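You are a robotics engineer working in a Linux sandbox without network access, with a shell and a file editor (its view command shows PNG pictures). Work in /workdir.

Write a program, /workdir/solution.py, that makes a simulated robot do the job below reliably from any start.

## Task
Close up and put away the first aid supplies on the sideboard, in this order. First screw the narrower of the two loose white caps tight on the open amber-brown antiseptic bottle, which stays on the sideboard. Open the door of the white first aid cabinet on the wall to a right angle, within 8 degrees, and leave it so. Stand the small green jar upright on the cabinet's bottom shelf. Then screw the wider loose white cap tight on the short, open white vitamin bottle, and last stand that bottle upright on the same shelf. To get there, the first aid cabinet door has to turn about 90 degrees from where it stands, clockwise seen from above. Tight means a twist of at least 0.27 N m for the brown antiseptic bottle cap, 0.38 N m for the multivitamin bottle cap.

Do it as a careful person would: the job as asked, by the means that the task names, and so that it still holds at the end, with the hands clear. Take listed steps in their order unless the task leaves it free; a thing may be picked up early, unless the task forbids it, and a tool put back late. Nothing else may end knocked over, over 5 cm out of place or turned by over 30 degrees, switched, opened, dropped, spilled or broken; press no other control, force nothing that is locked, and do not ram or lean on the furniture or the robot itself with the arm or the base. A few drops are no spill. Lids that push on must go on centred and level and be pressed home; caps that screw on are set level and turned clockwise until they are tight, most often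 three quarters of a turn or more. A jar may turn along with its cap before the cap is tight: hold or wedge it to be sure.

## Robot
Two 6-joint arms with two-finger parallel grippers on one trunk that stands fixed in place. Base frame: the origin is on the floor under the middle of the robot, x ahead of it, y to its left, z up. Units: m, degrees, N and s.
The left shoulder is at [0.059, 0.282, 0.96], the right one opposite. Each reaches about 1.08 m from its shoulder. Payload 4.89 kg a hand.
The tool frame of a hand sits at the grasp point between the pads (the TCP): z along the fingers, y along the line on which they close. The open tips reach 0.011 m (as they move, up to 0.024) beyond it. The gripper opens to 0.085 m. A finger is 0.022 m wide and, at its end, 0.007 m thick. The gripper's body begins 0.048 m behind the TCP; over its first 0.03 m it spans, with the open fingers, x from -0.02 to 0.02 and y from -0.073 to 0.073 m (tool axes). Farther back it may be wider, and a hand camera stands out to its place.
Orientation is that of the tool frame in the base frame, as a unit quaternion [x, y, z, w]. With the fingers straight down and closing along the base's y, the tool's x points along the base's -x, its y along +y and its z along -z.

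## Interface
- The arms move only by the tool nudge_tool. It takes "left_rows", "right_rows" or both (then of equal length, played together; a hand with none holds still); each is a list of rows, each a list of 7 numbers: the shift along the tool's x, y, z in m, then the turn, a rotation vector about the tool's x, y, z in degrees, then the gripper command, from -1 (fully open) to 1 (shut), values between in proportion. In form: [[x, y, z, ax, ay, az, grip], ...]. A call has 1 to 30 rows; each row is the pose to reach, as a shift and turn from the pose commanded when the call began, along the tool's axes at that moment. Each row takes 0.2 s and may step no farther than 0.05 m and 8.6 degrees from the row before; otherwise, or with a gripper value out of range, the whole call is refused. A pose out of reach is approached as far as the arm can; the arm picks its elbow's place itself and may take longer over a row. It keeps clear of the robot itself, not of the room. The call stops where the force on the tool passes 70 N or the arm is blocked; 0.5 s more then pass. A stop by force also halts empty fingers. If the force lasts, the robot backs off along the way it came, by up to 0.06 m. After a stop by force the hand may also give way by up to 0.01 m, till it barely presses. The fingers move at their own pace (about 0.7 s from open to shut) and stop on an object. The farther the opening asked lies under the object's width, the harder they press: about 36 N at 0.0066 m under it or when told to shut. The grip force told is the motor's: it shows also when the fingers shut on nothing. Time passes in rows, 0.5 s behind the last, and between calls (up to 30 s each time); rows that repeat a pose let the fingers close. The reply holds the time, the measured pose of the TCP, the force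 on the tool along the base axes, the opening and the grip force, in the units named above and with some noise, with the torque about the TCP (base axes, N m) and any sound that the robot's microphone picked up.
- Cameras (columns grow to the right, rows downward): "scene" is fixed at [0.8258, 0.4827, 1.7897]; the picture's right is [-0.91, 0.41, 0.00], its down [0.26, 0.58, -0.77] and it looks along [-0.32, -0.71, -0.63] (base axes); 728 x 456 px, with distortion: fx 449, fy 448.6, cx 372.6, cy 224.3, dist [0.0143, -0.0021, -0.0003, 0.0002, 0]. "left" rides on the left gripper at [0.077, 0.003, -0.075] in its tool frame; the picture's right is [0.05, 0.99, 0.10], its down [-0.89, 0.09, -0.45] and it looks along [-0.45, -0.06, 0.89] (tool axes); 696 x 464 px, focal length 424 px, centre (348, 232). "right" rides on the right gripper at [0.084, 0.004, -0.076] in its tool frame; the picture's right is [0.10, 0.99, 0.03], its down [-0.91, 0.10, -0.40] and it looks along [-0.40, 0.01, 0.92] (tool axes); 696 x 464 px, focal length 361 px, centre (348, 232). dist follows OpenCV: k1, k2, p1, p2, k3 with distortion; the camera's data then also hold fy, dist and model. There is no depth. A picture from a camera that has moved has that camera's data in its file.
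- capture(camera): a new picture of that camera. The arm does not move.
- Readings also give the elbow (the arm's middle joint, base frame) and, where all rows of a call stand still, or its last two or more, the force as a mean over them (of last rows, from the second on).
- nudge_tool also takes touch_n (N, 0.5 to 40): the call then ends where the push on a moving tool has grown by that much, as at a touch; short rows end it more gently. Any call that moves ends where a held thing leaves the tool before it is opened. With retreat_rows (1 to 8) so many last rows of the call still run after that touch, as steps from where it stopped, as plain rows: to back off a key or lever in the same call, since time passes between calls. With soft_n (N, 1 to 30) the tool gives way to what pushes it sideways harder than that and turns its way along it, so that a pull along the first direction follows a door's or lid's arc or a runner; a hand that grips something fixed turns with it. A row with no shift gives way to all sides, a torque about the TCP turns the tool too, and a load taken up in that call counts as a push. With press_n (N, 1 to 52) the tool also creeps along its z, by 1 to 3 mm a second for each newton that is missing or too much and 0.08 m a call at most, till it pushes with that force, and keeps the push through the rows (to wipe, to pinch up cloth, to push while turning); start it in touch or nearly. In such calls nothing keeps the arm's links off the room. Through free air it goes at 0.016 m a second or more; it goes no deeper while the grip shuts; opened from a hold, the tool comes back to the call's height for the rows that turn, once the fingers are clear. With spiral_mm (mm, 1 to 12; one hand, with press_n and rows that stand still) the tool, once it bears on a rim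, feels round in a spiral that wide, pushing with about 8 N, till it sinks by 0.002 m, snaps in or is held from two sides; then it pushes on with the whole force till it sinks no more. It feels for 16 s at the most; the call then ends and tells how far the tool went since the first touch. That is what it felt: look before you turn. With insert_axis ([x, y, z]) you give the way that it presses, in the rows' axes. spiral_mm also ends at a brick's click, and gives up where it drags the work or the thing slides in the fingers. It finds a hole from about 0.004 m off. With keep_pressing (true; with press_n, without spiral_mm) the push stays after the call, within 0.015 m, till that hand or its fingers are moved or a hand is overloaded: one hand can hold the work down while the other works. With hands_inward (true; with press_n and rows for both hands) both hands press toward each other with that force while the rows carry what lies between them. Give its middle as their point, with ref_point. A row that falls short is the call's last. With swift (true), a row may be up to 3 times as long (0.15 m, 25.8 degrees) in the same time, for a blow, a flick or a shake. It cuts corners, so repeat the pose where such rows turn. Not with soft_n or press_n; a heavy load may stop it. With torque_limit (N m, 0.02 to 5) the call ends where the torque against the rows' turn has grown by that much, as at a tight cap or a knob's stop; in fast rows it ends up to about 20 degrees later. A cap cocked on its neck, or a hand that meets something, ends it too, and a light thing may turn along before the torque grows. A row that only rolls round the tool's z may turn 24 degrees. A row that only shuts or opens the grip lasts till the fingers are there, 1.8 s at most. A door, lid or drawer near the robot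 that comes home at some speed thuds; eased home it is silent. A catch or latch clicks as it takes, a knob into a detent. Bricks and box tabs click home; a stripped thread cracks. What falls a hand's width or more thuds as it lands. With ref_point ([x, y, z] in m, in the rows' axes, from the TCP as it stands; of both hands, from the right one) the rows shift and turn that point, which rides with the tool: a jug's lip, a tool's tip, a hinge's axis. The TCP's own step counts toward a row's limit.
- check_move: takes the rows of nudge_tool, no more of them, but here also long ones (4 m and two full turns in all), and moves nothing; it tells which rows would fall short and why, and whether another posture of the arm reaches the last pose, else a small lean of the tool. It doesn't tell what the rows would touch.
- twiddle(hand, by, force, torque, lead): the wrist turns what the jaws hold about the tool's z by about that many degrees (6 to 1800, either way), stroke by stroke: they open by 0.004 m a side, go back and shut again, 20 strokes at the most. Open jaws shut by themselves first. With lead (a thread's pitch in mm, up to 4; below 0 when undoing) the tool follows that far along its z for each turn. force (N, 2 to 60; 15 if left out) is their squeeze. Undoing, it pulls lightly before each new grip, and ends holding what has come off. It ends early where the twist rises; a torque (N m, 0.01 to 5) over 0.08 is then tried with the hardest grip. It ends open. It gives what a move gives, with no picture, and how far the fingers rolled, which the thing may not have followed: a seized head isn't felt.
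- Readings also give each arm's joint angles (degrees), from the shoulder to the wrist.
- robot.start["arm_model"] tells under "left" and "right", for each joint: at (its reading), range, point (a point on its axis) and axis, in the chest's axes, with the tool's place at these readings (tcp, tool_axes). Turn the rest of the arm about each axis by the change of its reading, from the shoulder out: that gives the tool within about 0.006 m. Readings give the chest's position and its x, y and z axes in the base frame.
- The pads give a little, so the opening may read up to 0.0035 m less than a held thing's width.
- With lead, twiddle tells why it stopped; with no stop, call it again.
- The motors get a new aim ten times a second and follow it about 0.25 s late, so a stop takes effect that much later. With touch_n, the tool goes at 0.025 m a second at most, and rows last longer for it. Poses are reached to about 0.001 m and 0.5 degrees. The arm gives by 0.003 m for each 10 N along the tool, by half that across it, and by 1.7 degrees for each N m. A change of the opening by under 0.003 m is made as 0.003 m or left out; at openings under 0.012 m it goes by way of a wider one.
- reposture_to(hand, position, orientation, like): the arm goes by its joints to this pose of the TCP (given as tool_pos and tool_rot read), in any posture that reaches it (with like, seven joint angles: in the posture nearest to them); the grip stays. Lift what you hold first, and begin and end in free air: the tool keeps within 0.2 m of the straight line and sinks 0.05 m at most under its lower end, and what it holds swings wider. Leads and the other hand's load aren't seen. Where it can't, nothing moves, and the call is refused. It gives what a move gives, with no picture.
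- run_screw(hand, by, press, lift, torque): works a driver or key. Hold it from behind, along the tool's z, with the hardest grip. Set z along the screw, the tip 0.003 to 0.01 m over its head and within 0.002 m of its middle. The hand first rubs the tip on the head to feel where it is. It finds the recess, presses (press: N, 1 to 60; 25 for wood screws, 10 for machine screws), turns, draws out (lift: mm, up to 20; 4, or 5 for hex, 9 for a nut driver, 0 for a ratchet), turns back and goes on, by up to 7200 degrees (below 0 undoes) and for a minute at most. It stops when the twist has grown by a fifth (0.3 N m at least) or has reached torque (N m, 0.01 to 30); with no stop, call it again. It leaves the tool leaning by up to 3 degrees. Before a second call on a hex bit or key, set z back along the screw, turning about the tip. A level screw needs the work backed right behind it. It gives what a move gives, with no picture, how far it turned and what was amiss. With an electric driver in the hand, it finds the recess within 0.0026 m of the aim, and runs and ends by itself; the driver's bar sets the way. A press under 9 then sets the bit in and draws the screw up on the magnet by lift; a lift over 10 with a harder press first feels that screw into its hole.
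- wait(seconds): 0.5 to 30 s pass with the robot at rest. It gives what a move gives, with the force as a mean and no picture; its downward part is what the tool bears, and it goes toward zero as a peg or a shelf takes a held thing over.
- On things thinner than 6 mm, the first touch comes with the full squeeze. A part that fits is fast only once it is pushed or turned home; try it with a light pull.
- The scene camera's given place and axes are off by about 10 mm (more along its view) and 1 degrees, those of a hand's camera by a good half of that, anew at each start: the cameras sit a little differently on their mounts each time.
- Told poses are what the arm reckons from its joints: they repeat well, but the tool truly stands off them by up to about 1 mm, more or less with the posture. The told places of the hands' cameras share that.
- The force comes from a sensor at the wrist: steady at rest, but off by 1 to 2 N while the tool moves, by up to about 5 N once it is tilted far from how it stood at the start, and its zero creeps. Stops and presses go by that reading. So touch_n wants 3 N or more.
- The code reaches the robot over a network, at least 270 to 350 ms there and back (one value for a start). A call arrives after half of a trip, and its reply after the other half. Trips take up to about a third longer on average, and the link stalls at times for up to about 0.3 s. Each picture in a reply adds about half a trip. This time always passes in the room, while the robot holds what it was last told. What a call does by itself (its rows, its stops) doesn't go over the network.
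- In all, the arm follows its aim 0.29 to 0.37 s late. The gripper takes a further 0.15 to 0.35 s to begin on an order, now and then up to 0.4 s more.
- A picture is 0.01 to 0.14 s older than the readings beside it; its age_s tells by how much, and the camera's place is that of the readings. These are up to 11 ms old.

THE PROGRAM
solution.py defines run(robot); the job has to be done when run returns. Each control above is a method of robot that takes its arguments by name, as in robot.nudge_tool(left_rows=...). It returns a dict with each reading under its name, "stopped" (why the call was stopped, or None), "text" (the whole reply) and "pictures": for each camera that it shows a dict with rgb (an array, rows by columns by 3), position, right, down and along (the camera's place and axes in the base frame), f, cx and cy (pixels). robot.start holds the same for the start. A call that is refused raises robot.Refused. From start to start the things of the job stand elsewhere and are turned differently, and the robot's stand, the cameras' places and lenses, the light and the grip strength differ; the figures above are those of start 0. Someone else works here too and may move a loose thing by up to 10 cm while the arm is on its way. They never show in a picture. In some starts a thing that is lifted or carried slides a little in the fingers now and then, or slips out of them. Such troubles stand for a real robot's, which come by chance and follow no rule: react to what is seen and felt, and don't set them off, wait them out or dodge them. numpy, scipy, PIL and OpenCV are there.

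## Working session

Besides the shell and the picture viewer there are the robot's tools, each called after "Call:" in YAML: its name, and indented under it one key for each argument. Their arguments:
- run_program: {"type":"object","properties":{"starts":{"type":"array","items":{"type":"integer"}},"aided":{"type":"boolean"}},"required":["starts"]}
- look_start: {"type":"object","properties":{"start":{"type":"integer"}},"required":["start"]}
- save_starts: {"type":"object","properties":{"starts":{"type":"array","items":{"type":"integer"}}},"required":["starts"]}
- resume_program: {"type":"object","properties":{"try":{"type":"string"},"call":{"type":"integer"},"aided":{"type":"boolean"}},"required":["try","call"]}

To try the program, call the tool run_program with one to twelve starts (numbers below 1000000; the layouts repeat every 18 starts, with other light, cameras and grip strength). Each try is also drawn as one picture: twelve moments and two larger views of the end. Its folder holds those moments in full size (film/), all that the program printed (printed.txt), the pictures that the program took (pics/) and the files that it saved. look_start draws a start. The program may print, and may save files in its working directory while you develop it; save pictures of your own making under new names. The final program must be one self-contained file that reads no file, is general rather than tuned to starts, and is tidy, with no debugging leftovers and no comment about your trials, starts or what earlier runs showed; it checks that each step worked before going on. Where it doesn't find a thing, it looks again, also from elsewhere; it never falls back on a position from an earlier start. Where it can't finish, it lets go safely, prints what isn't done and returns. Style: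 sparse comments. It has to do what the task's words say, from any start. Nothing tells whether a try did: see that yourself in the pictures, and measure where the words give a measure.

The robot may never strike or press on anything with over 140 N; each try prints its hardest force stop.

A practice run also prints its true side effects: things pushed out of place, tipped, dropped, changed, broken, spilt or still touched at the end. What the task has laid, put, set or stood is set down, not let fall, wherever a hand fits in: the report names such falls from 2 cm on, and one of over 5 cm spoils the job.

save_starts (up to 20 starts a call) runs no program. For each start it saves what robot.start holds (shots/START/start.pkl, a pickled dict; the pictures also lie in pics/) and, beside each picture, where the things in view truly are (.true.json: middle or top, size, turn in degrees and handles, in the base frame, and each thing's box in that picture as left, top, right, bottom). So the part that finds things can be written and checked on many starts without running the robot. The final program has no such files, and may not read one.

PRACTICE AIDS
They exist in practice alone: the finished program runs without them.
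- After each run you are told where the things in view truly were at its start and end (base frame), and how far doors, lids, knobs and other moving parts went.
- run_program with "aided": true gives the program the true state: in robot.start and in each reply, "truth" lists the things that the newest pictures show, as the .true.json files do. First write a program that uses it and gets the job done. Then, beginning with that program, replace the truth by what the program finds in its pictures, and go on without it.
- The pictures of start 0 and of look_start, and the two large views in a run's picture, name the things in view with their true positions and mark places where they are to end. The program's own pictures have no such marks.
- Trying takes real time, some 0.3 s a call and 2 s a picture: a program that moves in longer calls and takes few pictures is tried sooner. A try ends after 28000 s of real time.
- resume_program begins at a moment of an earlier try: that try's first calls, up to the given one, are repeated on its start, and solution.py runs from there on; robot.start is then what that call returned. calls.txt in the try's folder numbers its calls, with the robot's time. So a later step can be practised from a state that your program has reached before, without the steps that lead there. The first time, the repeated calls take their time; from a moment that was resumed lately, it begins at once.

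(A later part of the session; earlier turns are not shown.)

```bash
cd /workdir && cat src/p4_plans.py src/p5_motion.py
```

```text
# ---------------------------------------------------------------- planning

POSTURES = {(1, 1): 0, (-1, 1): 0.1, (1, -1): 1, (-1, -1): 1}
YAWS = np.arange(-180, 180, 10) * DEG
STANDOFF, SKIM, SHELF_LIFT, HOVER = 0.07, 0.003, 0.01, 0.012

# Ways to take each thing: (pitch of the hand in degrees, camera above or below, height, cost).
CAP_GRIPS = ((90, -1, 0.0025, 0), (80, -1, 0.0044, 0.6), (70, -1, 0.0062, 1.2), (55, -1, 0.0086, 2.5),
             (80, 1, 0.0044, 0.7), (70, 1, 0.0062, 1.3), (55, 1, 0.0086, 2.6))
GRIPS = {
    BROWN: ((3, 1, 0.06, 0), (12, 1, 0.048, 0), (10, 1, 0.075, 0.3), (24, 1, 0.045, 0.2), (30, 1, 0.072, 0.5),
            (28, -1, 0.058, 0), (22, -1, 0.075, 0.2), (35, -1, 0.072, 0.2)),
    VITAMIN: ((8, 1, 0.05, 0), (15, 1, 0.04, 0), (25, 1, 0.045, 0.3), (28, -1, 0.051, 0.1), (36, -1, 0.038, 0.1)),
    JAR: ((21, 1, 0.027, 0), (30, 1, 0.022, 0), (42, -1, 0.022, 0), (60, -1, 0.024, 0.2), (60, 1, 0.024, 0.2),
          (85, -1, 0.024, 0.2)),
    NARROW_CAP: CAP_GRIPS, WIDE_CAP: CAP_GRIPS}


@dataclass(frozen=True)
class Thread:
    """A cap for a bottle: the height at which it starts to bite and the twist that it needs."""
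    cap: Shape
    bottle: Shape
    seat: float
    twist: float


BROWN_THREAD, VITAMIN_THREAD = Thread(NARROW_CAP, BROWN, 0.122, 0.27), Thread(WIDE_CAP, VITAMIN, 0.0845, 0.38)


@dataclass(frozen=True, eq=False)
class Grip:
    """How a hand holds a thing. A state is the thing's foot and the hand's heading: x, y, z, yaw."""
    arm: Arm
    posture: tuple
    shape: Shape
    local: np.ndarray
    cost: float

    @property
    def opening(self):
        return round(2 * self.shape.radius + 0.014, 3)

    @cached_property
    def load(self):
        levels = np.linspace(0.006, self.shape.height - 0.003, int(self.shape.height / 0.03) + 2)
        centres = np.vstack([circle(self.shape.radius - 0.005, z, 8) for z in levels])
        return np.column_stack([apply(np.linalg.inv(self.local), centres), np.full(len(centres), 0.007)])

    def pose(self, states, back=0.0):
        return yaw_pose(states[..., 3], states[..., :3]) @ self.local @ make_pose(place=vector(0, 0, -back))

    def joints(self, states, back=0.0):
        return self.arm.inverse(self.pose(states, back), self.posture)


@dataclass(frozen=True)
class Move:
    """A thing is taken at `start`, carried along `path` and lowered to `goal`."""
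    grip: Grip
    start: np.ndarray
    path: list
    goal: np.ndarray


@dataclass(frozen=True)
class Swing:
    """A hand moves the door by its knob or pushes its inside. A state is door angle and slant."""
    arm: Arm
    posture: tuple
    hinge: np.ndarray
    pushes: bool
    roll: int

    def pose(self, states, back=0.0):
        angle, slant = states[..., 0], states[..., 1]
        if self.pushes:
            touch = vector(DOOR_THICKNESS + 0.011 * np.abs(np.sin(slant)) + 0.4 * back, 0.04 - DOOR_WIDTH, 0.06)
            at, behind = yaw_pose(slant + np.pi, touch), tip_reach(0) + 0.3 * back
        else:
            at, behind = yaw_pose(slant, KNOB), 0.01 + back
        hand = make_pose(np.column_stack([self.roll * LEFT, self.roll * UP, AHEAD]), vector(-behind, 0, 0))
        return yaw_pose(-angle, self.hinge) @ at @ hand

    def joints(self, states, back=0.0):
        return self.arm.inverse(self.pose(states, back), self.posture)

    @property
    def opening(self):
        return NARROW if self.pushes else 0.05


def grips_for(shape, arms):
    for arm, posture, (pitch, camera, height, cost) in itertools.product(arms, POSTURES, GRIPS[shape]):
        z = vector(np.cos(pitch * DEG), 0, -np.sin(pitch * DEG))
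        x = camera * np.cross(z, LEFT)
        depth = tip_reach(2 * shape.radius) if GRIPS[shape] is CAP_GRIPS else 0.007
        local = make_pose(np.column_stack([x, np.cross(z, x), z]), height * UP - depth * z)
        yield Grip(arm, posture, shape, local, cost + POSTURES[posture])


def headings(feet, yaws=YAWS):
    feet = np.reshape(feet, (-1, 3))
    return np.column_stack([np.repeat(feet, len(yaws), 0), np.tile(yaws, len(feet))])


def raised(states, by):
    return states + (0, 0, by, 0)


def wrapped(angle):
    return (angle + np.pi) % (2 * np.pi) - np.pi


def strain(gaps, joints):
    """Cost of poses that are close to something or to a singularity; infinite where not free."""
    cost = (3 * ramp(gaps, 0.02, 0.003) ** 2 + ramp(np.abs(joints[..., 4]), 25 * DEG, 12 * DEG)
            + ramp(joints[..., 2], 30 * DEG, 14 * DEG)
            + ramp(np.minimum(joints - JOINT_LOW, JOINT_HIGH - joints) - JOINT_RESERVE, 5 * DEG, 0).max(-1))
    return np.where(gaps > 0.003, cost, np.inf)


def run_strain(space, joints, door=None):
    """Strain of short runs of poses, which lie along the first axis."""
    gaps = np.where(np.abs(np.diff(joints, axis=0)).max((0, -1)) < 0.6, 1.0, -1.0)
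    for row in joints:
        gaps = np.minimum(gaps, space.clearance(np.where(gaps[..., None] > 0.003, row, np.nan), door))
    return strain(gaps, joints).max(0)


class Planner:
    """Works out how to do each step in a given room, with idle arms at rest."""

    def __init__(self, arms, room):
        self.arms, self.room = arms, room

    def space(self, arm, width, room=None, beside=None, **options):
        other = self.arms[arm is self.arms[0]]
        return Space(arm, room or self.room, width, beside or other.balls(other.rest, tool_balls(NARROW)), **options)

    def access(self, grip, states, beside=None):
        """Strain of bringing the open hand round a thing, or of drawing it back."""
        space = self.space(grip.arm, grip.opening, self.room.without(grip.shape), beside, low=True)
        return run_strain(space, grip.joints(states, np.linspace(0, STANDOFF, 4)[:, None]))

    def carrying(self, grip, beside=None):
        return self.space(grip.arm, 2 * grip.shape.radius, self.room.without(grip.shape), beside,
                          load=grip.load, low=True)

    def reachable(self, hand, state, room=None, beside=None):
        space = self.space(hand.arm, hand.opening, room, beside)
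        return joint_path(space, hand.arm.rest, hand.joints(state, STANDOFF), quick=True) is not None

    def pairs(self, grip, goals, costs, beside=None):
        """For each goal, the cheapest state in which to take the thing: (cost, grip, start, goal)."""
        starts = headings(self.room.things[grip.shape])
        taking = self.access(grip, starts, beside)
        if not np.isfinite(taking).any():
            return []
        starts, taking, costs = starts[np.isfinite(taking)], taking[np.isfinite(taking)], costs(grip)
        goals, costs = goals[np.isfinite(costs)], costs[np.isfinite(costs)]
        sweep = np.abs(grip.joints(goals)[:, None] - grip.joints(starts)).max(-1)
        total = grip.cost + costs[:, None] + taking + np.where(sweep < 2.4, 0.4 * sweep, np.inf)
        starts = starts[total.argmin(1)]
        goals = np.column_stack([goals[:, :3], starts[:, 3] + wrapped(goals[:, 3] - starts[:, 3])])
        return [(cost, grip, start, goal) for cost, start, goal in zip(total.min(1), starts, goals) if cost < np.inf]

    def route(self, grip, start, ending, goal, beside=None):
        """A move that keeps the thing as low over the sideboard as it can; else None."""
        lifted, last = raised(start, SKIM), ending[0]
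        for extra in (0, 0.04, 0.16):
            low = np.minimum.reduce([lifted, last, (0.02 - TABLE_DEPTH, 0.02, 1, 9)]) - (0, 0, 0, 0.9)
            high = np.maximum.reduce([lifted, last, (-0.1, 0.5, 0, -9)]) + (0, 0, extra, 0.9)
            search = Search(self.carrying(grip, beside), low, high, (1, 1, 1, 0.3), grip.joints)
            if path := search.path(lifted, last, (0.016, 0.007), 120):
                return Move(grip, start, path + ending[1:], goal) if self.reachable(grip, start, None, beside) else None
        return None

    def free_spots(self, shape):
        feet = grid(np.arange(0.012 + shape.radius - TABLE_DEPTH, -0.18, 0.025), np.arange(0.04, 0.58, 0.03), [0])
        gaps = self.room.without(shape).loose_distance(feet[:, None] + vector(0, 0, [0.005, 0.05, 0.1]))
        return feet[gaps.min(1) > shape.radius + 0.015]

    def shift(self, shape, foot):
        """A move to another place on the sideboard."""
        goals = headings(foot)
        options = [option for grip in grips_for(shape, self.arms)
                   for option in cheapest(self.pairs(grip, goals, lambda g: self.access(g, goals)), 1)]
        return first(self.route(grip, start, [raised(goal, SKIM)], goal) for _, grip, start, goal in cheapest(options, 5))

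    def shelving(self, shape):
        """A move from the sideboard onto the bottom shelf."""
        places = grid(shape.radius + np.array([0.033, 0.042]), np.arange(-0.32, -0.05, 0.01), [SHELF_TOP])
        goals = headings(self.room.hinge + places, np.arange(-60, 61, 7.5) * DEG)
        inward = vector(np.cos(goals[:, 3]), np.sin(goals[:, 3]), 0) @ np.eye(3, 4)
        ways = raised(goals, SHELF_LIFT) - np.linspace(0, 0.09, 5)[:, None, None] * inward

        def costs(grip):
            release = self.access(grip, raised(goals, 0.002))
            joints = np.where(np.isfinite(release)[:, None], grip.joints(ways), np.nan)
            # Filling the shelf from the hinge side leaves the easier places to what comes later.
            return (release + run_strain(self.carrying(grip), joints)) / 2 - 6 * goals[:, 1] * (shape is JAR)

        options = [option for grip in grips_for(shape, self.arms) for option in cheapest(self.pairs(grip, goals, costs), 1)]
        for _, grip, start, goal in cheapest(options, 6):
            over = raised(goal, SHELF_LIFT)
            outside = over - 0.09 * np.array([np.cos(goal[3]), np.sin(goal[3]), 0, 0])
            if ((move := self.route(grip, start, [outside, over], goal))
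                    and self.reachable(grip, goal, self.room.with_thing(shape, goal[:3]))):
                return move
        return None

    def turning(self, thread, grip, foot, beside):
        """For each heading: the cost of screwing from it, and the clockwise stroke that is free."""
        states = headings(foot + thread.seat * UP)
        joints = grip.joints(states + np.outer([-0.003, 0.012, 0.04], np.eye(4)[2])[:, None])
        room = self.room.without(thread.cap, thread.bottle)
        costs = run_strain(self.space(grip.arm, grip.opening, room, beside), joints)
        steady = np.abs(joints[0] - np.roll(joints[0], -1, 0)).max(-1) < 0.6
        ahead = np.maximum.accumulate([np.roll(np.where(steady, costs, np.inf), k) for k in range(14)])
        totals = (ahead + 18 / np.arange(0.01, 14)[:, None])[3:]
        return totals.min(0), (totals.argmin(0) + 3) * (YAWS[1] - YAWS[0])

    def capping(self, thread):
        """A move that takes the bottle to where both hands have room, the cap's move and the stroke."""
        home = self.room.things[thread.bottle]
        feet = np.vstack([home, self.free_spots(thread.bottle)])
        goals, found = headings(feet), []
        away = np.linalg.norm(feet - home, axis=1)
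        screwers, holds = {}, []
        for holder, screwer in (self.arms, self.arms[::-1]):
            lifted = Planner(self.arms, self.room.without(thread.bottle))
            screwers[holder] = [grip for grip in grips_for(thread.cap, [screwer])
                                if np.isfinite(lifted.access(grip, headings(self.room.things[thread.cap]))).any()]
            over = headings(feet + thread.seat * UP, YAWS[::4])
            ease = np.min([grip.cost + lifted.access(grip, over).reshape(len(feet), -1).min(1)
                           for grip in screwers[holder]] + [away + np.inf], 0)
            spots = np.repeat(ease + 3 * away + 0.4 * (away > 0), len(YAWS))
            usable = np.isfinite(spots)
            for grip in grips_for(thread.bottle, [holder]):
                holds += self.pairs(grip, goals[usable], lambda g: spots[usable] + self.access(g, goals[usable]))
        holds.sort(key=lambda hold: hold[0] - 0.4 * RANDOM.gumbel())
        for cost, hold, start, goal in holds[:300]:
            beside = hold.arm.balls(hold.joints(goal), tool_balls(2 * thread.bottle.radius))
            after = Planner(self.arms, self.room.with_thing(thread.bottle, goal[:3]))
            for grip in screwers[hold.arm]:
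                costs, strokes = self.turning(thread, grip, goal[:3], beside)
                seats = headings(goal[:3] + thread.seat * UP)
                if np.isfinite(costs).any() and (options := after.pairs(grip, seats, lambda _: costs, beside)):
                    extra, _, take, seat = cheapest(options, 1)[0]
                    stroke = strokes[np.abs(wrapped(YAWS - seat[3])).argmin()]
                    found.append((cost + extra, hold, start, goal, after, beside, grip, take, seat, stroke))
            if len(found) > 80:
                break
        for _, hold, start, goal, after, beside, grip, take, seat, stroke in cheapest(found, 12):
            hover = raised(seat, thread.bottle.height - thread.seat + HOVER)
            if ((bring := self.route(hold, start, [raised(goal, SKIM)], goal))
                    and (fetch := after.route(grip, take, [hover], seat, beside))):
                return bring, fetch, stroke
        return None

    def swings(self, start, end):
        """Ways to turn the door from one angle towards another: (cost, swing, states)."""
        angles = np.linspace(start, end, int(abs(end - start) / (5 * DEG)) + 2)
        slants = np.arange(-70, 71, 7) * DEG
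        states, options = grid(angles, slants).reshape(len(angles), -1, 2), []
        for arm, posture, pushes, roll in itertools.product(self.arms, POSTURES, (False, end > start > 0.3), (1, -1)):
            swing = Swing(arm, posture, self.room.hinge, pushes, roll)
            space, joints = self.space(arm, swing.opening), swing.joints(states)
            door = angles[:, None] + 2 * DEG * pushes
            along = (strain(space.clearance(joints, door), joints) + slants ** 2) / len(angles)
            if not np.isfinite(along[0]).any():
                continue
            ends = run_strain(space, swing.joints(states, np.linspace(0, STANDOFF, 4)[:, None, None]), door) / 3
            costs, paths = POSTURES[posture] + pushes + ends[0] + slants ** 2, states[0][:, None]
            for k in range(1, len(angles)):
                change = np.abs(slants[:, None] - slants)
                smooth = (np.abs(joints[k][:, None] - joints[k - 1]).max(-1) < 0.4) & (change < 8 * DEG)
                totals = np.where(smooth, costs + 0.5 * change, np.inf)
                costs = totals.min(1) + along[k]
                paths = np.concatenate([paths[totals.argmin(1)], states[k][:, None]], 1)
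                best = np.argmin(costs + ends[k])
                options.append((costs[best] + ends[k, best], swing, paths[best]))
        return cheapest(options, len(options))

    def opening(self, target):
        """The next swing of the door: all the way, or to where another swing can finish."""
        def usable(swing, states):
            return all(self.reachable(swing, state, replace(self.room, door=state[0])) for state in states[[0, -1]])

        @lru_cache(None)
        def finish(angle):
            whole = [option for option in self.swings(angle, target) if option[2][-1, 0] == target]
            return first(option for option in whole[:4] if usable(*option[1:])) or (np.inf,)

        if finish(self.room.door)[1:]:
            return finish(self.room.door)[1:]
        parts = [(cost + finish(states[-1, 0])[0], swing, states) for cost, swing, states
                 in self.swings(self.room.door, target) if len(states) % 2 and states[-1, 0] < target - 0.2]
        return first(option[1:] for option in cheapest(parts, 6) if usable(*option[1:]))


def cheapest(options, count):
    return sorted((option for option in options if option[0] < np.inf), key=lambda option: option[0])[:count]


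def first(results):
    return next(filter(None, results), None)


# ---------------------------------------------------------------- robot control

class Driver:
    """Moves the arms and takes pictures, in terms of the room frame."""

    def __init__(self, robot):
        self.robot, start = robot, robot.start
        self.arms = [Arm(name, np.add(start["chest position"], start["arm_model"][name]["point"][0]))
                     for name in ("left", "right")]
        self.room = Room(np.eye(4))
        self.mounts, self.woods = {arm.name: np.eye(4) for arm in self.arms}, {}
        self.read(start)
        self.views = [self.as_view(arm, start["pictures"][arm.name]) for arm in self.arms]
        self.lenses = {arm.name: np.linalg.inv(arm.pose) @ view.pose
                       for arm, view in zip(self.arms, self.views)}
        for arm in self.arms:
            arm.aim = arm.pose

    def read(self, reply):
        for arm in self.arms:
            told = {key: np.array(reply[f"{arm.name}_{key}"], float)
                    for key in ("tool_pos", "tool_rot", "force", "torque", "width", "joint angles")}
            arm.pose = self.room.robot @ make_pose(Rotation.from_quat(told["tool_rot"]).as_matrix(),
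                                                   told["tool_pos"])
            arm.joints, arm.width = np.delete(told["joint angles"], 2) * DEG, float(told["width"])
            arm.force = self.room.robot[:3, :3] @ reply.get(f"{arm.name}_mean force", told["force"])
            arm.torque = self.room.robot[:3, :3] @ told["torque"]
        return reply

    def move_frame(self, origin):
        """Put the room frame at a pose that is given in the present room frame."""
        change = np.linalg.inv(origin)
        self.room = replace(self.room, robot=change @ self.room.robot)
        for arm in self.arms:
            arm.base, arm.pose, arm.aim = change @ arm.base, change @ arm.pose, change @ arm.aim
        for view in self.views:
            self.place(view)

    def other(self, arm):
        return self.arms[arm is self.arms[0]]

    def space(self, arm, room=None, width=None, load=None):
        other = self.other(arm)
        return Space(arm, room or self.room, width or round(arm.width, 3),
                     other.balls(other.joints, tool_balls(round(other.width, 3))), load)

    def place(self, view):
        return view.place(self.room.robot, self.mounts[view.camera], self.woods.get(view.camera))

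    def as_view(self, arm, picture):
        centres, radii = zip(*(a.balls(a.joints, tool_balls(round(a.width, 3))) for a in self.arms))
        centres = apply(np.linalg.inv(self.room.robot), np.vstack(centres))
        return self.place(View(arm.name, picture, (centres, np.concatenate(radii))))

    def capture(self, arm):
        return self.as_view(arm, self.robot.capture(camera=arm.name)["pictures"][arm.name])

    def play(self, arm, poses, **options):
        """Send poses as rows. Tells whether a stop that the options ask for ended the move."""
        grip = float(np.clip(1 - 2 * arm.opening / OPEN, -1, 1))
        for part in np.array_split(np.array(poses), -(-len(poses) // 30)):
            steps = np.linalg.inv(arm.aim) @ part
            turns = Rotation.from_matrix(steps[:, :3, :3]).as_rotvec(degrees=True)
            rows = np.column_stack([steps[:, :3, 3], unwound(turns), np.full(len(part), grip)])
            reply = self.read(self.robot.nudge_tool(**{f"{arm.name}_rows": rows.tolist()}, **options))
            short = any("out of reach" in key for key in reply)
            arm.aim = arm.pose if reply["stopped"] or short or "press_n" in options else part[-1]
            if short:
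                raise Trouble(f"the {arm.name} arm fell short of its aim")
            if reply["stopped"] and not options:
                raise Trouble(reply["stopped"])
            if reply["stopped"]:
                return True
        return False

    def reposture(self, arm, joints):
        pose = np.linalg.inv(self.room.robot) @ arm.forward(joints)
        self.read(self.robot.reposture_to(
            hand=arm.name, position=pose[:3, 3].tolist(), like=np.insert(joints / DEG, 2, 0).tolist(),
            orientation=Rotation.from_matrix(pose[:3, :3]).as_quat().tolist()))
        arm.aim = arm.pose

    def set_opening(self, arm, opening):
        if opening != arm.opening:
            arm.opening = opening
            self.play(arm, [arm.aim])

    def follow(self, arm, path, to_joints=np.asarray, pace=1.0):
        """Go along the corner states of a planned path, slowing down at each corner."""
        joints = []
        for a, b in zip(path, path[1:]):
            fine = to_joints(np.linspace(a, b, 30))
            count = row_count(arm.forward(fine), pace, 29 * np.abs(np.diff(fine, axis=0)).max())
            joints.extend(to_joints(a + (b - a) * eased(count)[:, None]))
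        singular = (np.abs(posture_measures(np.array([arm.joints] + joints))) < 0.95).any(-1)
        for jump, run in itertools.groupby(zip(singular[:-1] | singular[1:], joints), lambda row: row[0]):
            run = np.array([row for _, row in run])
            if jump:
                self.reposture(arm, run[-1])
            else:
                self.play(arm, arm.forward(run))
        if np.abs(arm.joints - joints[-1]).max() > 6 * DEG:
            raise Trouble(f"the {arm.name} arm took another posture than planned")

    def travel(self, arm, joints, **surroundings):
        path = joint_path(self.space(arm, **surroundings), arm.joints, joints)
        if path is None:
            raise Trouble(f"the {arm.name} arm finds no free way")
        self.follow(arm, path)

    def line(self, arm, goal, pace=0.5, **options):
        return self.play(arm, blend(arm.aim, goal, eased(row_count(np.array([arm.aim, goal]), pace))),
                         **options)

    def viewpoints(self, arm, eye, target, top):
        """Joints that bring the camera near a place, facing a target; the best come first."""
        count = 2500
        spread = np.linspace(0, 1, count)[:, None] ** 2
        eyes = eye + spread * (RANDOM.normal(size=(count, 3)) * (0.12, 0.12, 0.05)
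                               + 0.5 * RANDOM.random((count, 1)) * (arm.base[:3, 3] - eye) * (1, 1, 0))
        along = unit(target - eyes)
        right = unit(np.cross(along, top))
        roll = RANDOM.normal(size=count) * 0.9
        lens = make_pose(np.stack([right, np.cross(along, right), along], -1), eyes) @ yaw_pose(roll)
        past_fingers = small_pose([0, 0, 0, -7 * DEG, 0, 0])
        joints = arm.inverse(lens @ past_fingers @ np.linalg.inv(self.lenses[arm.name]), posture_of(arm.joints))
        cost = (np.linalg.norm(eyes - eye, axis=1) + 0.04 * np.abs(roll)
                + 0.01 * np.linalg.norm(joints - arm.joints, axis=1))
        free = self.space(arm).clearance(joints) > 0.03
        return joints[free][np.argsort(cost[free])]

    def look(self, arm, eye, target, top):
        """A picture from about that place, with its upper edge towards `top`; None if out of reach."""
        self.set_opening(arm, NARROW)
        for joints in self.viewpoints(arm, np.array(eye), np.array(target), np.array(top))[:60:20]:
            if path := joint_path(self.space(arm), arm.joints, joints):
                self.follow(arm, path + [joints])
                return self.capture(arm)
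        return None

    def park(self, arm):
        if np.abs(arm.joints - arm.rest)[:3].max() > 2 * DEG:
            self.set_opening(arm, NARROW)
            self.travel(arm, arm.rest)


def unwound(turns):
    """Rotation vectors in degrees that run on smoothly past a half turn."""
    turns = turns.copy()
    for k in range(1, len(turns)):
        around = turns[k] - 360 * unit(turns[k])
        if np.linalg.norm(around - turns[k - 1]) < np.linalg.norm(turns[k] - turns[k - 1]):
            turns[k] = around
    return turns


def eased(count):
    speed = np.minimum(np.minimum(np.arange(count) + 1, np.arange(count)[::-1] + 0.4), 3)
    return np.cumsum(speed) / speed.sum()


def row_count(poses, pace, joint_sweep=0.0):
    steps = np.linalg.inv(poses[:-1]) @ poses[1:]
    way = len(steps) * np.linalg.norm(steps[:, :3, 3], axis=1).max()
    turn = len(steps) * Rotation.from_matrix(steps[:, :3, :3]).magnitude().max()
    return int(max(way / 0.04, max(turn, joint_sweep) / (7.5 * DEG)) / pace) + 4


def blend(a, b, shares):
    turn = Rotation.from_matrix(a[:3, :3].T @ b[:3, :3]).as_rotvec()
    return make_pose(a[:3, :3] @ Rotation.from_rotvec(np.outer(shares, turn)).as_matrix(),
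                     a[:3, 3] + np.outer(shares, b[:3, 3] - a[:3, 3]))


def resting_joints(arm, other, room):
    """A folded posture well away from the sideboard, the door's swing and the other arm's work."""
    joints = grid(np.arange(-150, 151, 10), [-45, -30], [70, 100], [0], [90], [0]) * DEG
    joints[:, 3] = joints[:, 1] + joints[:, 2]
    joints = joints[posture_measures(joints)[:, 1] > 1.5]
    centres, radii = arm.balls(joints, tool_balls(NARROW))
    lane = np.vstack([np.linspace(other.base[:3, 3], (-0.4, y, 0), 12) for y in (0, 0.45)])
    apart = np.minimum(np.linalg.norm(centres[..., None, :2] - lane[:, :2], axis=-1).min(-1) - 0.15,
                       box_distance(centres, (-0.52, -0.05, -9), (0, 0.55, 9))) - radii
    facing = arm.plane(joints[:, 0])[0] @ unit(((-0.2, 0.3, 0) - arm.base[:3, 3]) * (1, 1, 0))
    score = (np.minimum(apart, 0.2).mean(1) + np.minimum(apart[:, 3:].min(1), 0.15) + 0.01 * facing
             + 20 * np.minimum(Space(arm, room, NARROW, None).clearance(joints), 0.04))
    return joints[score.argmax()]
```

```bash
cd /workdir && cat src/p2_pictures.py src/p3_things.py
```

```text
# ---------------------------------------------------------------- pictures

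class View:
    """A picture together with the pose of its camera in the room."""

    def __init__(self, camera, picture, robot_balls):
        self.camera, self.rgb, self.robot_balls = camera, np.asarray(picture["rgb"], np.uint8), robot_balls
        self.focal, self.centre = picture["f"], np.array([picture["cx"], picture["cy"]]) - 0.5
        axes = np.column_stack([picture[k] for k in ("right", "down", "along")])
        self.told = make_pose(Rotation.from_matrix(axes).as_matrix(), picture["position"])
        self.pose = self.wood = self.unmasked = None

    def place(self, robot, mount, wood):
        """Set the camera's pose and its tones of the wood, and mask what the robot may hide."""
        self.pose, self.wood = robot @ self.told @ mount, wood
        self.unmasked = np.ones(self.rgb.shape[:2], np.float32)
        turn = np.linspace(0, 2 * np.pi, 16)[:, None]
        for centre, radius in zip(apply(robot, self.robot_balls[0]), self.robot_balls[1] + 0.001):
            way = centre - self.eye
            if way @ self.pose[:3, 2] > 0.01 and np.linalg.norm(way) > 1.1 * radius:
                across = unit(np.cross(way, self.pose[:3, 0]))
                wide = radius / np.sqrt(1 - radius ** 2 / (way @ way))
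                rim = centre + wide * (np.cos(turn) * across + np.sin(turn) * unit(np.cross(way, across)))
                cv2.fillPoly(self.unmasked, [np.clip(self.project(rim), -9999, 9999).astype(np.int32)], 0)
        return self

    @property
    def eye(self):
        return self.pose[:3, 3]

    def project(self, points):
        local = (points - self.eye) @ self.pose[:3, :3]
        return self.centre + self.focal * local[..., :2] / np.maximum(local[..., 2:], 1e-4)

    def rays(self, pixels, pose=None):
        flat = (pixels - self.centre) / self.focal
        return unit(vector(flat[..., 0], flat[..., 1], 1)) @ (self.pose if pose is None else pose)[:3, :3].T

    def sees(self, pixels):
        return sample(self.unmasked, pixels) > 0.99

    @cached_property
    def tones(self):
        """Logarithms of brightness, of red over green and of blue over green."""
        r, g, b = cv2.split(np.log(cv2.GaussianBlur(self.rgb.astype(np.float32), (0, 0), 0.8) + 4))
        return cv2.merge([(r + g + b) / 3, r - g, b - g])

    @cached_property
    def colours(self):
        """How well each pixel fits each colour, judged against the wood to cancel the light."""
        light, red, blue = cv2.split(cv2.GaussianBlur(self.tones, (0, 0), 0.8) - self.wood)
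        pale, warm = 1.7 * blue - 3.8 * red, red - blue
        green = ramp(-red - blue, 0.45, 0.8) * ramp(-red, 0.3, 0.45)
        return {"wood": ramp(pale, 0.38, 0.24) * ramp(warm, 0.25, 0.18) * ramp(light, 0.55, 0.4), "green": green,
                "white": ramp(pale, 0.45, 0.75) * ramp(light, -0.3, 0.4) * (1 - green),
                "amber": ramp(warm, 0.25, 0.42) * ramp(red, 0, 0.1)}

    @cached_property
    def features(self):
        light = self.tones[..., 0] - cv2.GaussianBlur(self.tones[..., 0], (0, 0), 12)
        finder = cv2.SIFT_create(2500, contrastThreshold=0.012, enable_precise_upscale=True)
        points, looks = finder.detectAndCompute((128 + 127 * np.tanh(2.5 * light)).astype(np.uint8),
                                                self.unmasked.astype(np.uint8))
        if looks is None:
            return np.zeros((2, 2)), np.zeros((2, 128))
        return np.array([p.pt for p in points]), np.sqrt(looks / looks.sum(1, keepdims=True))


def sample(image, pixels):
    """Interpolated values of an image at any array of (column, row); zero outside."""
    flat = np.clip(np.nan_to_num(pixels), -9, 9999).reshape(-1, 2).astype(np.float32)
    padded = np.pad(flat, ((0, 1000 - len(flat) % 1000), (0, 0))).reshape(-1, 1000, 2)
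    values = cv2.remap(image, padded, None, cv2.INTER_LINEAR)
    return values.reshape((-1,) + image.shape[2:])[:len(flat)].reshape(pixels.shape[:-1] + image.shape[2:])


def ramp(value, start, end):
    return np.clip((value - start) / (end - start), 0, 1)


def scan(score, best, *stages):
    """Best parameters on ever finer grids; each stage gives the spreads and the step."""
    for spreads, step in stages:
        tries = best + grid(*[np.arange(-spread, spread + step / 2, step) for spread in spreads])
        best = tries[np.argmax(score(tries))]
    return best


def cross_rays(eye_a, rays_a, eye_b, rays_b):
    """Angle by which two rays miss each other, their depths, and their meeting point."""
    normal = np.cross(rays_a, rays_b)
    size = np.linalg.norm(normal, axis=-1) + 1e-9
    depth_a = np.sum(np.cross(eye_b - eye_a, rays_b) * normal, -1) / size ** 2
    depth_b = np.sum(np.cross(eye_b - eye_a, rays_a) * normal, -1) / size ** 2
    miss = normal @ (eye_b - eye_a) / size / (np.hypot(depth_a, depth_b) + 1e-9)
    middle = (eye_a + rays_a * depth_a[..., None] + eye_b + rays_b * depth_b[..., None]) / 2
    return miss, np.minimum(depth_a, depth_b), middle


def match(a, b):
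    """Pixels at which two views show the same details."""
    (pixels_a, looks_a), (pixels_b, looks_b) = a.features, b.features
    unlike = 1 - looks_a @ looks_b.T
    partner = unlike.argmin(1)
    best, second = np.partition(unlike, 1, axis=1)[:, :2].T
    miss, depth, _ = cross_rays(a.eye, a.rays(pixels_a), b.eye, b.rays(pixels_b[partner]))
    good = ((unlike.argmin(0)[partner] == np.arange(len(partner))) & (best < 0.72 * second)
            & (np.abs(miss) < 0.04) & (depth > 0.15) & (depth < 2.5))
    return pixels_a[good], pixels_b[partner[good]]


def calibrate(views):
    """How each hand camera truly sits on its mount, and the points that the views agree on."""
    pairs = [(a, b, *match(a, b)) for a, b in itertools.combinations(views, 2)]
    pairs = [pair for pair in pairs if len(pair[2]) > 8]
    if len(pairs) < 3:
        raise Trouble("the pictures have too little in common")
    expected = np.tile([0.006] * 3 + [0.01] * 3, 2)

    def mounts(x):
        return {"left": small_pose(x[:6]), "right": small_pose(x[6:])}

    def crossings(x):
        mount = mounts(x)
        for a, b, pixels_a, pixels_b in pairs:
            at_a, at_b = a.pose @ mount[a.camera], b.pose @ mount[b.camera]
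            yield cross_rays(at_a[:3, 3], a.rays(pixels_a, at_a), at_b[:3, 3], b.rays(pixels_b, at_b))

    def errors(x):
        return np.concatenate([400 * miss for miss, _, _ in crossings(x)] + [0.4 * x / expected])

    x = np.zeros(12)
    for scale in (3, 1, 0.5):
        x = least_squares(errors, x, loss="cauchy", f_scale=scale, x_scale=expected, ftol=1e-6).x
    return mounts(x), np.concatenate([point[np.abs(miss) < 0.002] for miss, _, point in crossings(x)])


def edge_strength(view, points, normals):
    """Change of tone across an outline, one value per point; NaN where it is not in view."""
    pixels = view.project(points)
    step = unit(view.project(points + 0.001 * normals) - pixels)
    change = np.linalg.norm(sample(view.tones, pixels + step) - sample(view.tones, pixels - step), axis=-1)
    return np.where(view.sees(pixels + 2 * step) & view.sees(pixels - 2 * step), change, np.nan)


def edge_score(view, points, normals):
    return np.nan_to_num(np.tanh(4 * edge_strength(view, points, normals)) - 0.25)


def edge_offsets(view, points, normals):
    """For each point: how far out the nearby edge lies, its strength, and the size of a pixel."""
    pixel = np.linalg.norm(points - view.eye, axis=1) / view.focal
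    step = np.maximum(0.5 * pixel, 0.0002)
    across = points[:, None] + (np.arange(-7, 8) * step[:, None])[..., None] * normals[:, None]
    profile = edge_strength(view, across, normals[:, None])
    peak = np.nan_to_num(profile).argmax(1)
    before, top, after = np.take_along_axis(profile, np.clip(peak, 1, 13)[:, None] + (-1, 0, 1), 1).T
    offset = (peak - 7 + 0.5 * (after - before) / (np.abs(2 * top - before - after) + 1e-6)) * step
    strength = (top - profile.min(1)) * (np.abs(peak - 7) < 7)
    return np.nan_to_num(offset), strength, pixel


def fit_edges(outlines, motions):
    """Amounts of small motions that lay outlines on the edges seen, and the share that agrees.

    An outline is (view, points, normals); `motions` gives each point's velocity for each motion.
    """
    offset, strength, pixel = map(np.concatenate, zip(*(edge_offsets(*outline) for outline in outlines)))
    slopes = np.vstack([np.sum(motions(points) * normals[:, None], -1) for _, points, normals in outlines])
    slopes = np.column_stack([slopes, np.ones(len(slopes))])
    noise = np.hypot(0.6 * pixel, 0.0003)
    clear = ramp(np.nan_to_num(strength), 0.03, 0.12)
    amounts = np.zeros(slopes.shape[1])
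    for scale in (3, 2, 1, 1, 1):
        weight = clear / (noise ** 2 + ((offset - slopes @ amounts) / scale) ** 2)
        normal = slopes.T * weight @ slopes + np.eye(len(amounts)) / 0.001 ** 2
        amounts = np.linalg.solve(normal, slopes.T * weight @ offset)
    agrees = clear * (np.abs(offset - slopes @ amounts) < 2 * noise)
    return amounts[:-1], agrees.sum() / (np.isfinite(strength).sum() + 10)


# ---------------------------------------------------------------- sideboard and cabinet

def find_sideboard(views):
    """Rough pose of the sideboard's back right corner: where its box covers the most wood."""
    eyes, rays, votes = [], [], []
    for view in views:
        pixels = grid(np.arange(5, view.rgb.shape[1], 12), np.arange(5, view.rgb.shape[0], 12))
        pixels = pixels[view.sees(pixels)]
        tones = sample(cv2.medianBlur(view.tones, 5), pixels)
        warmth = 2 * tones[:, 1] - tones[:, 2]
        votes.append(ramp(warmth - np.percentile(warmth, 20), 0.15, 0.45) - 0.35)
        rays.append(view.rays(pixels))
        eyes.append(np.broadcast_to(view.eye, rays[-1].shape))
    eyes, rays, votes = map(np.concatenate, (eyes, rays, votes))

    def best_end(yaw, wall, ends):
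        eye, ray = apply(yaw_pose(-yaw), eyes), apply(yaw_pose(-yaw), rays) + 1e-9
        deep = np.sort((np.array([[wall - TABLE_DEPTH], [wall]]) - eye[:, 0]) / ray[:, 0], 0)
        high = np.sort((np.array([[0.05], [USUAL_TABLE_HEIGHT]]) - eye[:, 2]) / ray[:, 2], 0)
        span = np.array([np.maximum(np.maximum(deep[0], high[0]), 0), np.minimum(deep[1], high[1])])
        hit = span[0] < span[1]
        along = np.sort(eye[hit, 1] + span[:, hit] * ray[hit, 1], 0)
        scores = ((along[1] > ends[:, None]) & (along[0] < ends[:, None] + TABLE_LENGTH)) @ votes[hit]
        return scores.max(), yaw, wall, ends[scores.argmax()]

    score, yaw, wall, end = 0, 0, 1, 0
    for turn, far, aside, count in ((1.5, 0.4, 1.4, 41), (0.12, 0.06, 0.1, 17)):
        steps = np.linspace(-1, 1, count)
        score, yaw, wall, end = max(best_end(a, b, end + aside * steps)
                                    for a, b in grid(yaw + turn * steps, wall + far * steps[::2]))
    if score < 100 or score < 0.6 * np.maximum(votes, 0).sum():
        raise Trouble("the sideboard is not in sight")
    return yaw_pose(yaw) @ make_pose(place=(wall, end, USUAL_TABLE_HEIGHT))


def refine_sideboard(views, points):
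    """Exact pose of the sideboard's corner within the rough room frame."""
    over = (box_distance(points, (-TABLE_DEPTH, 0, -0.05), (0, TABLE_LENGTH, 0.05)) < 0)
    heights = points[over, 2]
    if len(heights) < 30:
        raise Trouble("the sideboard's top shows too little detail")
    level = heights[(np.abs(heights - heights[:, None]) < 0.002).sum(1).argmax()]
    level = np.median(heights[np.abs(heights - level) < 0.003])
    back, end = vector(0, np.linspace(0.01, 0.9, 60), 0), vector(np.linspace(-0.4, -0.01, 30), 0, 0)
    outline = np.vstack([back, end, back - TABLE_DEPTH * AHEAD])
    normals = np.repeat([AHEAD, LEFT, AHEAD], [60, 30, 60], 0)
    weights = np.repeat([1, 1, 0.2], [60, 30, 60])

    def score(tries):
        moved = apply(yaw_pose(tries[:, :1], vector(tries[:, 1:2], tries[:, 2:], level)), outline)
        return sum(edge_score(v, moved, normals) @ weights for v in views)

    yaw, x, y = scan(score, np.zeros(3), ((0.09, 0.06, 0), 0.003), ((0, 0, 0.07), 0.002),
                     ((0.004, 0.003, 0.003), 0.001))
    return yaw_pose(yaw, (x, y, level))


def door_outline(hinge, angle, view):
    """The view, with points and outward normals of the door's face and knob as seen in it."""
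    pose = yaw_pose(-angle, hinge)
    eye = apply(np.linalg.inv(pose), view.eye)
    face = DOOR_THICKNESS * (eye[0] > 0)
    across, high = np.linspace(-DOOR_WIDTH + 0.01, -0.01, 40), np.linspace(0.01, DOOR_HEIGHT - 0.01, 40)
    points = np.vstack([vector(face, across, 0), vector(face, across, DOOR_HEIGHT),
                        vector(face, -DOOR_WIDTH, high), vector(face, 0, high)])
    tangents = np.repeat([-LEFT, LEFT, UP, -UP], 40, 0) * -np.sign(eye[0])
    normals = unit(np.cross(tangents, eye - points))
    if eye[0] < 0:
        aside = unit(np.cross(eye - KNOB, UP))
        rim = circle(1, 0, 60)[:, :2] @ [aside, unit(np.cross(eye - KNOB, aside))]
        points, normals = np.vstack([points, KNOB + KNOB_RADIUS * rim]), np.vstack([normals, rim])
    return view, apply(pose, points), normals @ pose[:3, :3].T


def find_cabinet(views):
    """Foot of the hinge of the shut door that bears the green lettering."""
    spots = grid([-CABINET_DEPTH], np.linspace(-0.5, 1.5, 500), np.linspace(0.4, 1.2, 200)).reshape(500, 200, 3)
    green, seen = 0, 0.1
    for view in views:
        tint = view.tones[..., 1] + view.tones[..., 2]
        pixels = view.project(spots)
        green = green + sample(ramp(cv2.blur(tint, (41, 41)) - tint, 0.06, 0.16), pixels) * view.sees(pixels)
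        seen = seen + view.sees(pixels)
    band = ndimage.uniform_filter(green / seen, (47, 7)) - ndimage.uniform_filter(green / seen, (47, 35))
    if band.max() < 0.06:
        raise Trouble("the first aid cabinet is not in sight")
    hinge = spots.reshape(-1, 3)[band.argmax()] - LETTERING
    outlines = [door_outline(hinge, 0, view) for view in views]

    def score(tries):
        return sum(edge_score(view, points + tries[:, None], normals).sum(1) for view, points, normals in outlines)

    hinge = hinge + scan(score, np.zeros(3), ((0, 0.06, 0.01), 0.001))
    shift, agreement = fit_edges([door_outline(hinge, 0, view) for view in views], lambda _: np.eye(3)[1:])
    DEBUG.append((band.max() * 100, agreement, spots.reshape(-1, 3)[band.argmax()] - LETTERING))
    if agreement < 0.3:
        raise Trouble("the cabinet's outline is unclear")
    return hinge + (0, *shift)


def find_door_angle(views, hinge, guess, spread):
    angles = guess + np.arange(-spread, spread, 0.2 * DEG)
    scores = [sum(edge_score(*door_outline(hinge, angle, view)).sum() for view in views) for angle in angles]
    return angles[np.argmax(scores)]


# ---------------------------------------------------------------- things on the sideboard

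def wood_tones(views):
    """The tones of the sideboard's top in each camera."""
    spots, tones = grid(np.arange(-0.4, 0, 0.01), np.arange(0.02, 0.6, 0.01), [0]), {}
    for view in views:
        pixels = view.project(spots)
        tones.setdefault(view.camera, []).extend(sample(view.tones, pixels[view.sees(pixels)]))
    return {camera: np.median(seen, 0) for camera, seen in tones.items()}


def outline_of(shape, pose, view):
    """The view, with points and outward normals of the outline that a round thing has in it."""
    eye = apply(np.linalg.inv(pose), view.eye)
    radii, heights = np.array(shape.outline).T
    outward, upward = np.r_[0, np.diff(heights), 0], np.r_[-1, -np.diff(radii), 1]
    points, tangents = [], []
    for k, (radius, height) in enumerate(shape.outline):
        ring = circle(radius, height, 48)
        around = unit(ring * (1, 1, 0))
        below, above = (np.sum((outward[j] * around + upward[j] * UP) * (eye - ring), 1) > 0 for j in (k, k + 1))
        points.append(ring[below != above])
        tangents.append(np.cross(UP, around[below != above]) * np.where(above, 1, -1)[below != above, None])
        if k and abs(share := (radius - upward[k] / outward[k] * (eye[2] - height)) / np.hypot(*eye[:2])) < 1:
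            for side in (-1, 1):
                turn = yaw_pose(np.arctan2(eye[1], eye[0]) + side * np.arccos(share))
                low, high = apply(turn, vector(radii[k - 1:k + 1], 0, heights[k - 1:k + 1]))
                points.append(np.linspace(low, high, int(np.linalg.norm(high - low) / 0.002) + 2)[1:-1])
                tangents.append(np.broadcast_to(side * (high - low), points[-1].shape))
    points, tangents = np.vstack(points), np.vstack(tangents)
    sight = unit(eye - points)
    way = points[:, None] + np.arange(0.003, 0.07, 0.003)[:, None] * sight[:, None]
    shown = (np.hypot(way[..., 0], way[..., 1]) > shape.radius_at(way[..., 2]) - 0.0003).all(1)
    return view, apply(pose, points[shown]), unit(np.cross(tangents, sight))[shown] @ pose[:3, :3].T


def colour_score(views, shape, feet):
    """For each place: how well the thing's colour fills its body there, and ends around it."""
    levels = np.linspace(shape.coloured_from + 0.004, 0.8 * shape.height, 3)
    body = np.vstack([circle(0.7 * shape.radius_at(z), z, 6) for z in levels])
    air = np.vstack([circle(shape.radius_at(z) + 0.012, z, 8) for z in (0, shape.height)]
                    + [circle(0.005, shape.height + 0.03, 4)])
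    shares = []
    for points in (body, air):
        total, count = 0, 0.2 * len(points)
        for view in views:
            pixels = view.project(feet[:, None] + points)
            seen = view.sees(pixels)
            total = total + (sample(view.colours[shape.colour], pixels) * seen).sum(1)
            count = count + seen.sum(1)
        shares.append(total / count)
    return shares[0], 1 - shares[1]


def fit_thing(views, shape, pose, spreads):
    """Pose of a thing near a guess, shifted along the guess's axes, and how well its outline fits."""
    outlines = [outline_of(shape, pose, view) for view in views]

    def score(tries):
        return sum(edge_score(view, points + (tries @ pose[:3, :3].T)[:, None], normals).sum(1)
                   for view, points, normals in outlines)

    pose = pose @ make_pose(place=scan(score, np.zeros(3), (spreads, 0.0008)))
    axes = pose[:3, :3].T[np.flatnonzero(spreads)]
    for _ in range(2):
        amounts, agreement = fit_edges([outline_of(shape, pose, view) for view in views], lambda _: axes)
        pose = shifted(pose, amounts @ axes)
    return pose, agreement


def find_thing(views, shape, near=None, within=0.13):
    """Foot of a thing that stands upright on the sideboard or near a place; None if not seen."""
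    if near is None:
        feet = grid(np.arange(-TABLE_DEPTH, 0, 0.006), np.arange(0, 0.85, 0.006), [0])
    else:
        feet = near + grid(*[np.linspace(-within, within, 45)] * 2, [0])
    filled, ended = colour_score(views, shape, feet)
    score, found = filled ** 2 * ended * (filled > 0.45), []
    while len(found) < 6 and score.max() > 0.05:
        foot = feet[score.argmax()]
        score[np.linalg.norm(feet - foot, axis=1) < 0.016] = 0
        pose, agreement = fit_thing(views, shape, make_pose(place=foot), (0.008, 0.008, 0))
        filled, ended = colour_score(views, shape, pose[None, :3, 3])
        found.append((agreement * filled[0] * ramp(ended[0], 0.1, 0.4), tuple(pose[:3, 3])))
    DEBUG.append(sorted(found)[::-1])
    quality, foot = max(found, default=(0, None))
    return np.array(foot) if quality > 0.3 else None


def map_clutter(views, things):
    """Which cells over the sideboard may hold something other than the known things."""
    cells = (FIELD_CORNER + CELL * grid(*map(np.arange, FIELD_CELLS))).reshape(*FIELD_CELLS, 3).astype(np.float32)
    votes = 0
    for view in views:
        bare = cv2.morphologyEx(view.colours["wood"] * view.unmasked, cv2.MORPH_OPEN, np.ones((5, 5)))
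        _, patches, sizes, _ = cv2.connectedComponentsWithStats(np.uint8(bare > 0.3))
        votes = votes + sample(bare * (sizes[patches, cv2.CC_STAT_AREA] > 3000), view.project(cells))
    doubtful, ground = votes < 0.8, cells[:, :, 0]
    gap = np.min([post_distance(ground, foot, shape.radius, 1) for shape, foot in things.items()], 0)
    covered = (ndimage.binary_fill_holes(doubtful[:, :, 0] | doubtful[:, :, 1]) & (gap > 0.008)
               & (box_distance(ground, (0.006 - TABLE_DEPTH, 0.006, -1), (-0.006, 9, 1)) < 0))
    solid = ndimage.binary_opening(covered, iterations=3)
    aside = ndimage.distance_transform_edt(~solid) * CELL
    tops = np.logical_and.accumulate(doubtful, 2).sum(2) * CELL * solid
    tops = np.minimum(ndimage.maximum_filter(tops, 13), TALLEST_CLUTTER)
    heights = cells[0, 0, :, 2]
    overhang = np.interp(heights, (0, 0.1, 0.15), (0.002, 0.01, 0.025))
    filled = doubtful & (heights <= tops[..., None]) & (aside[..., None] <= overhang)
    filled[:, :, :3] |= (covered & (gap > 0.02))[..., None]
    return filled


DEBUG = []
```

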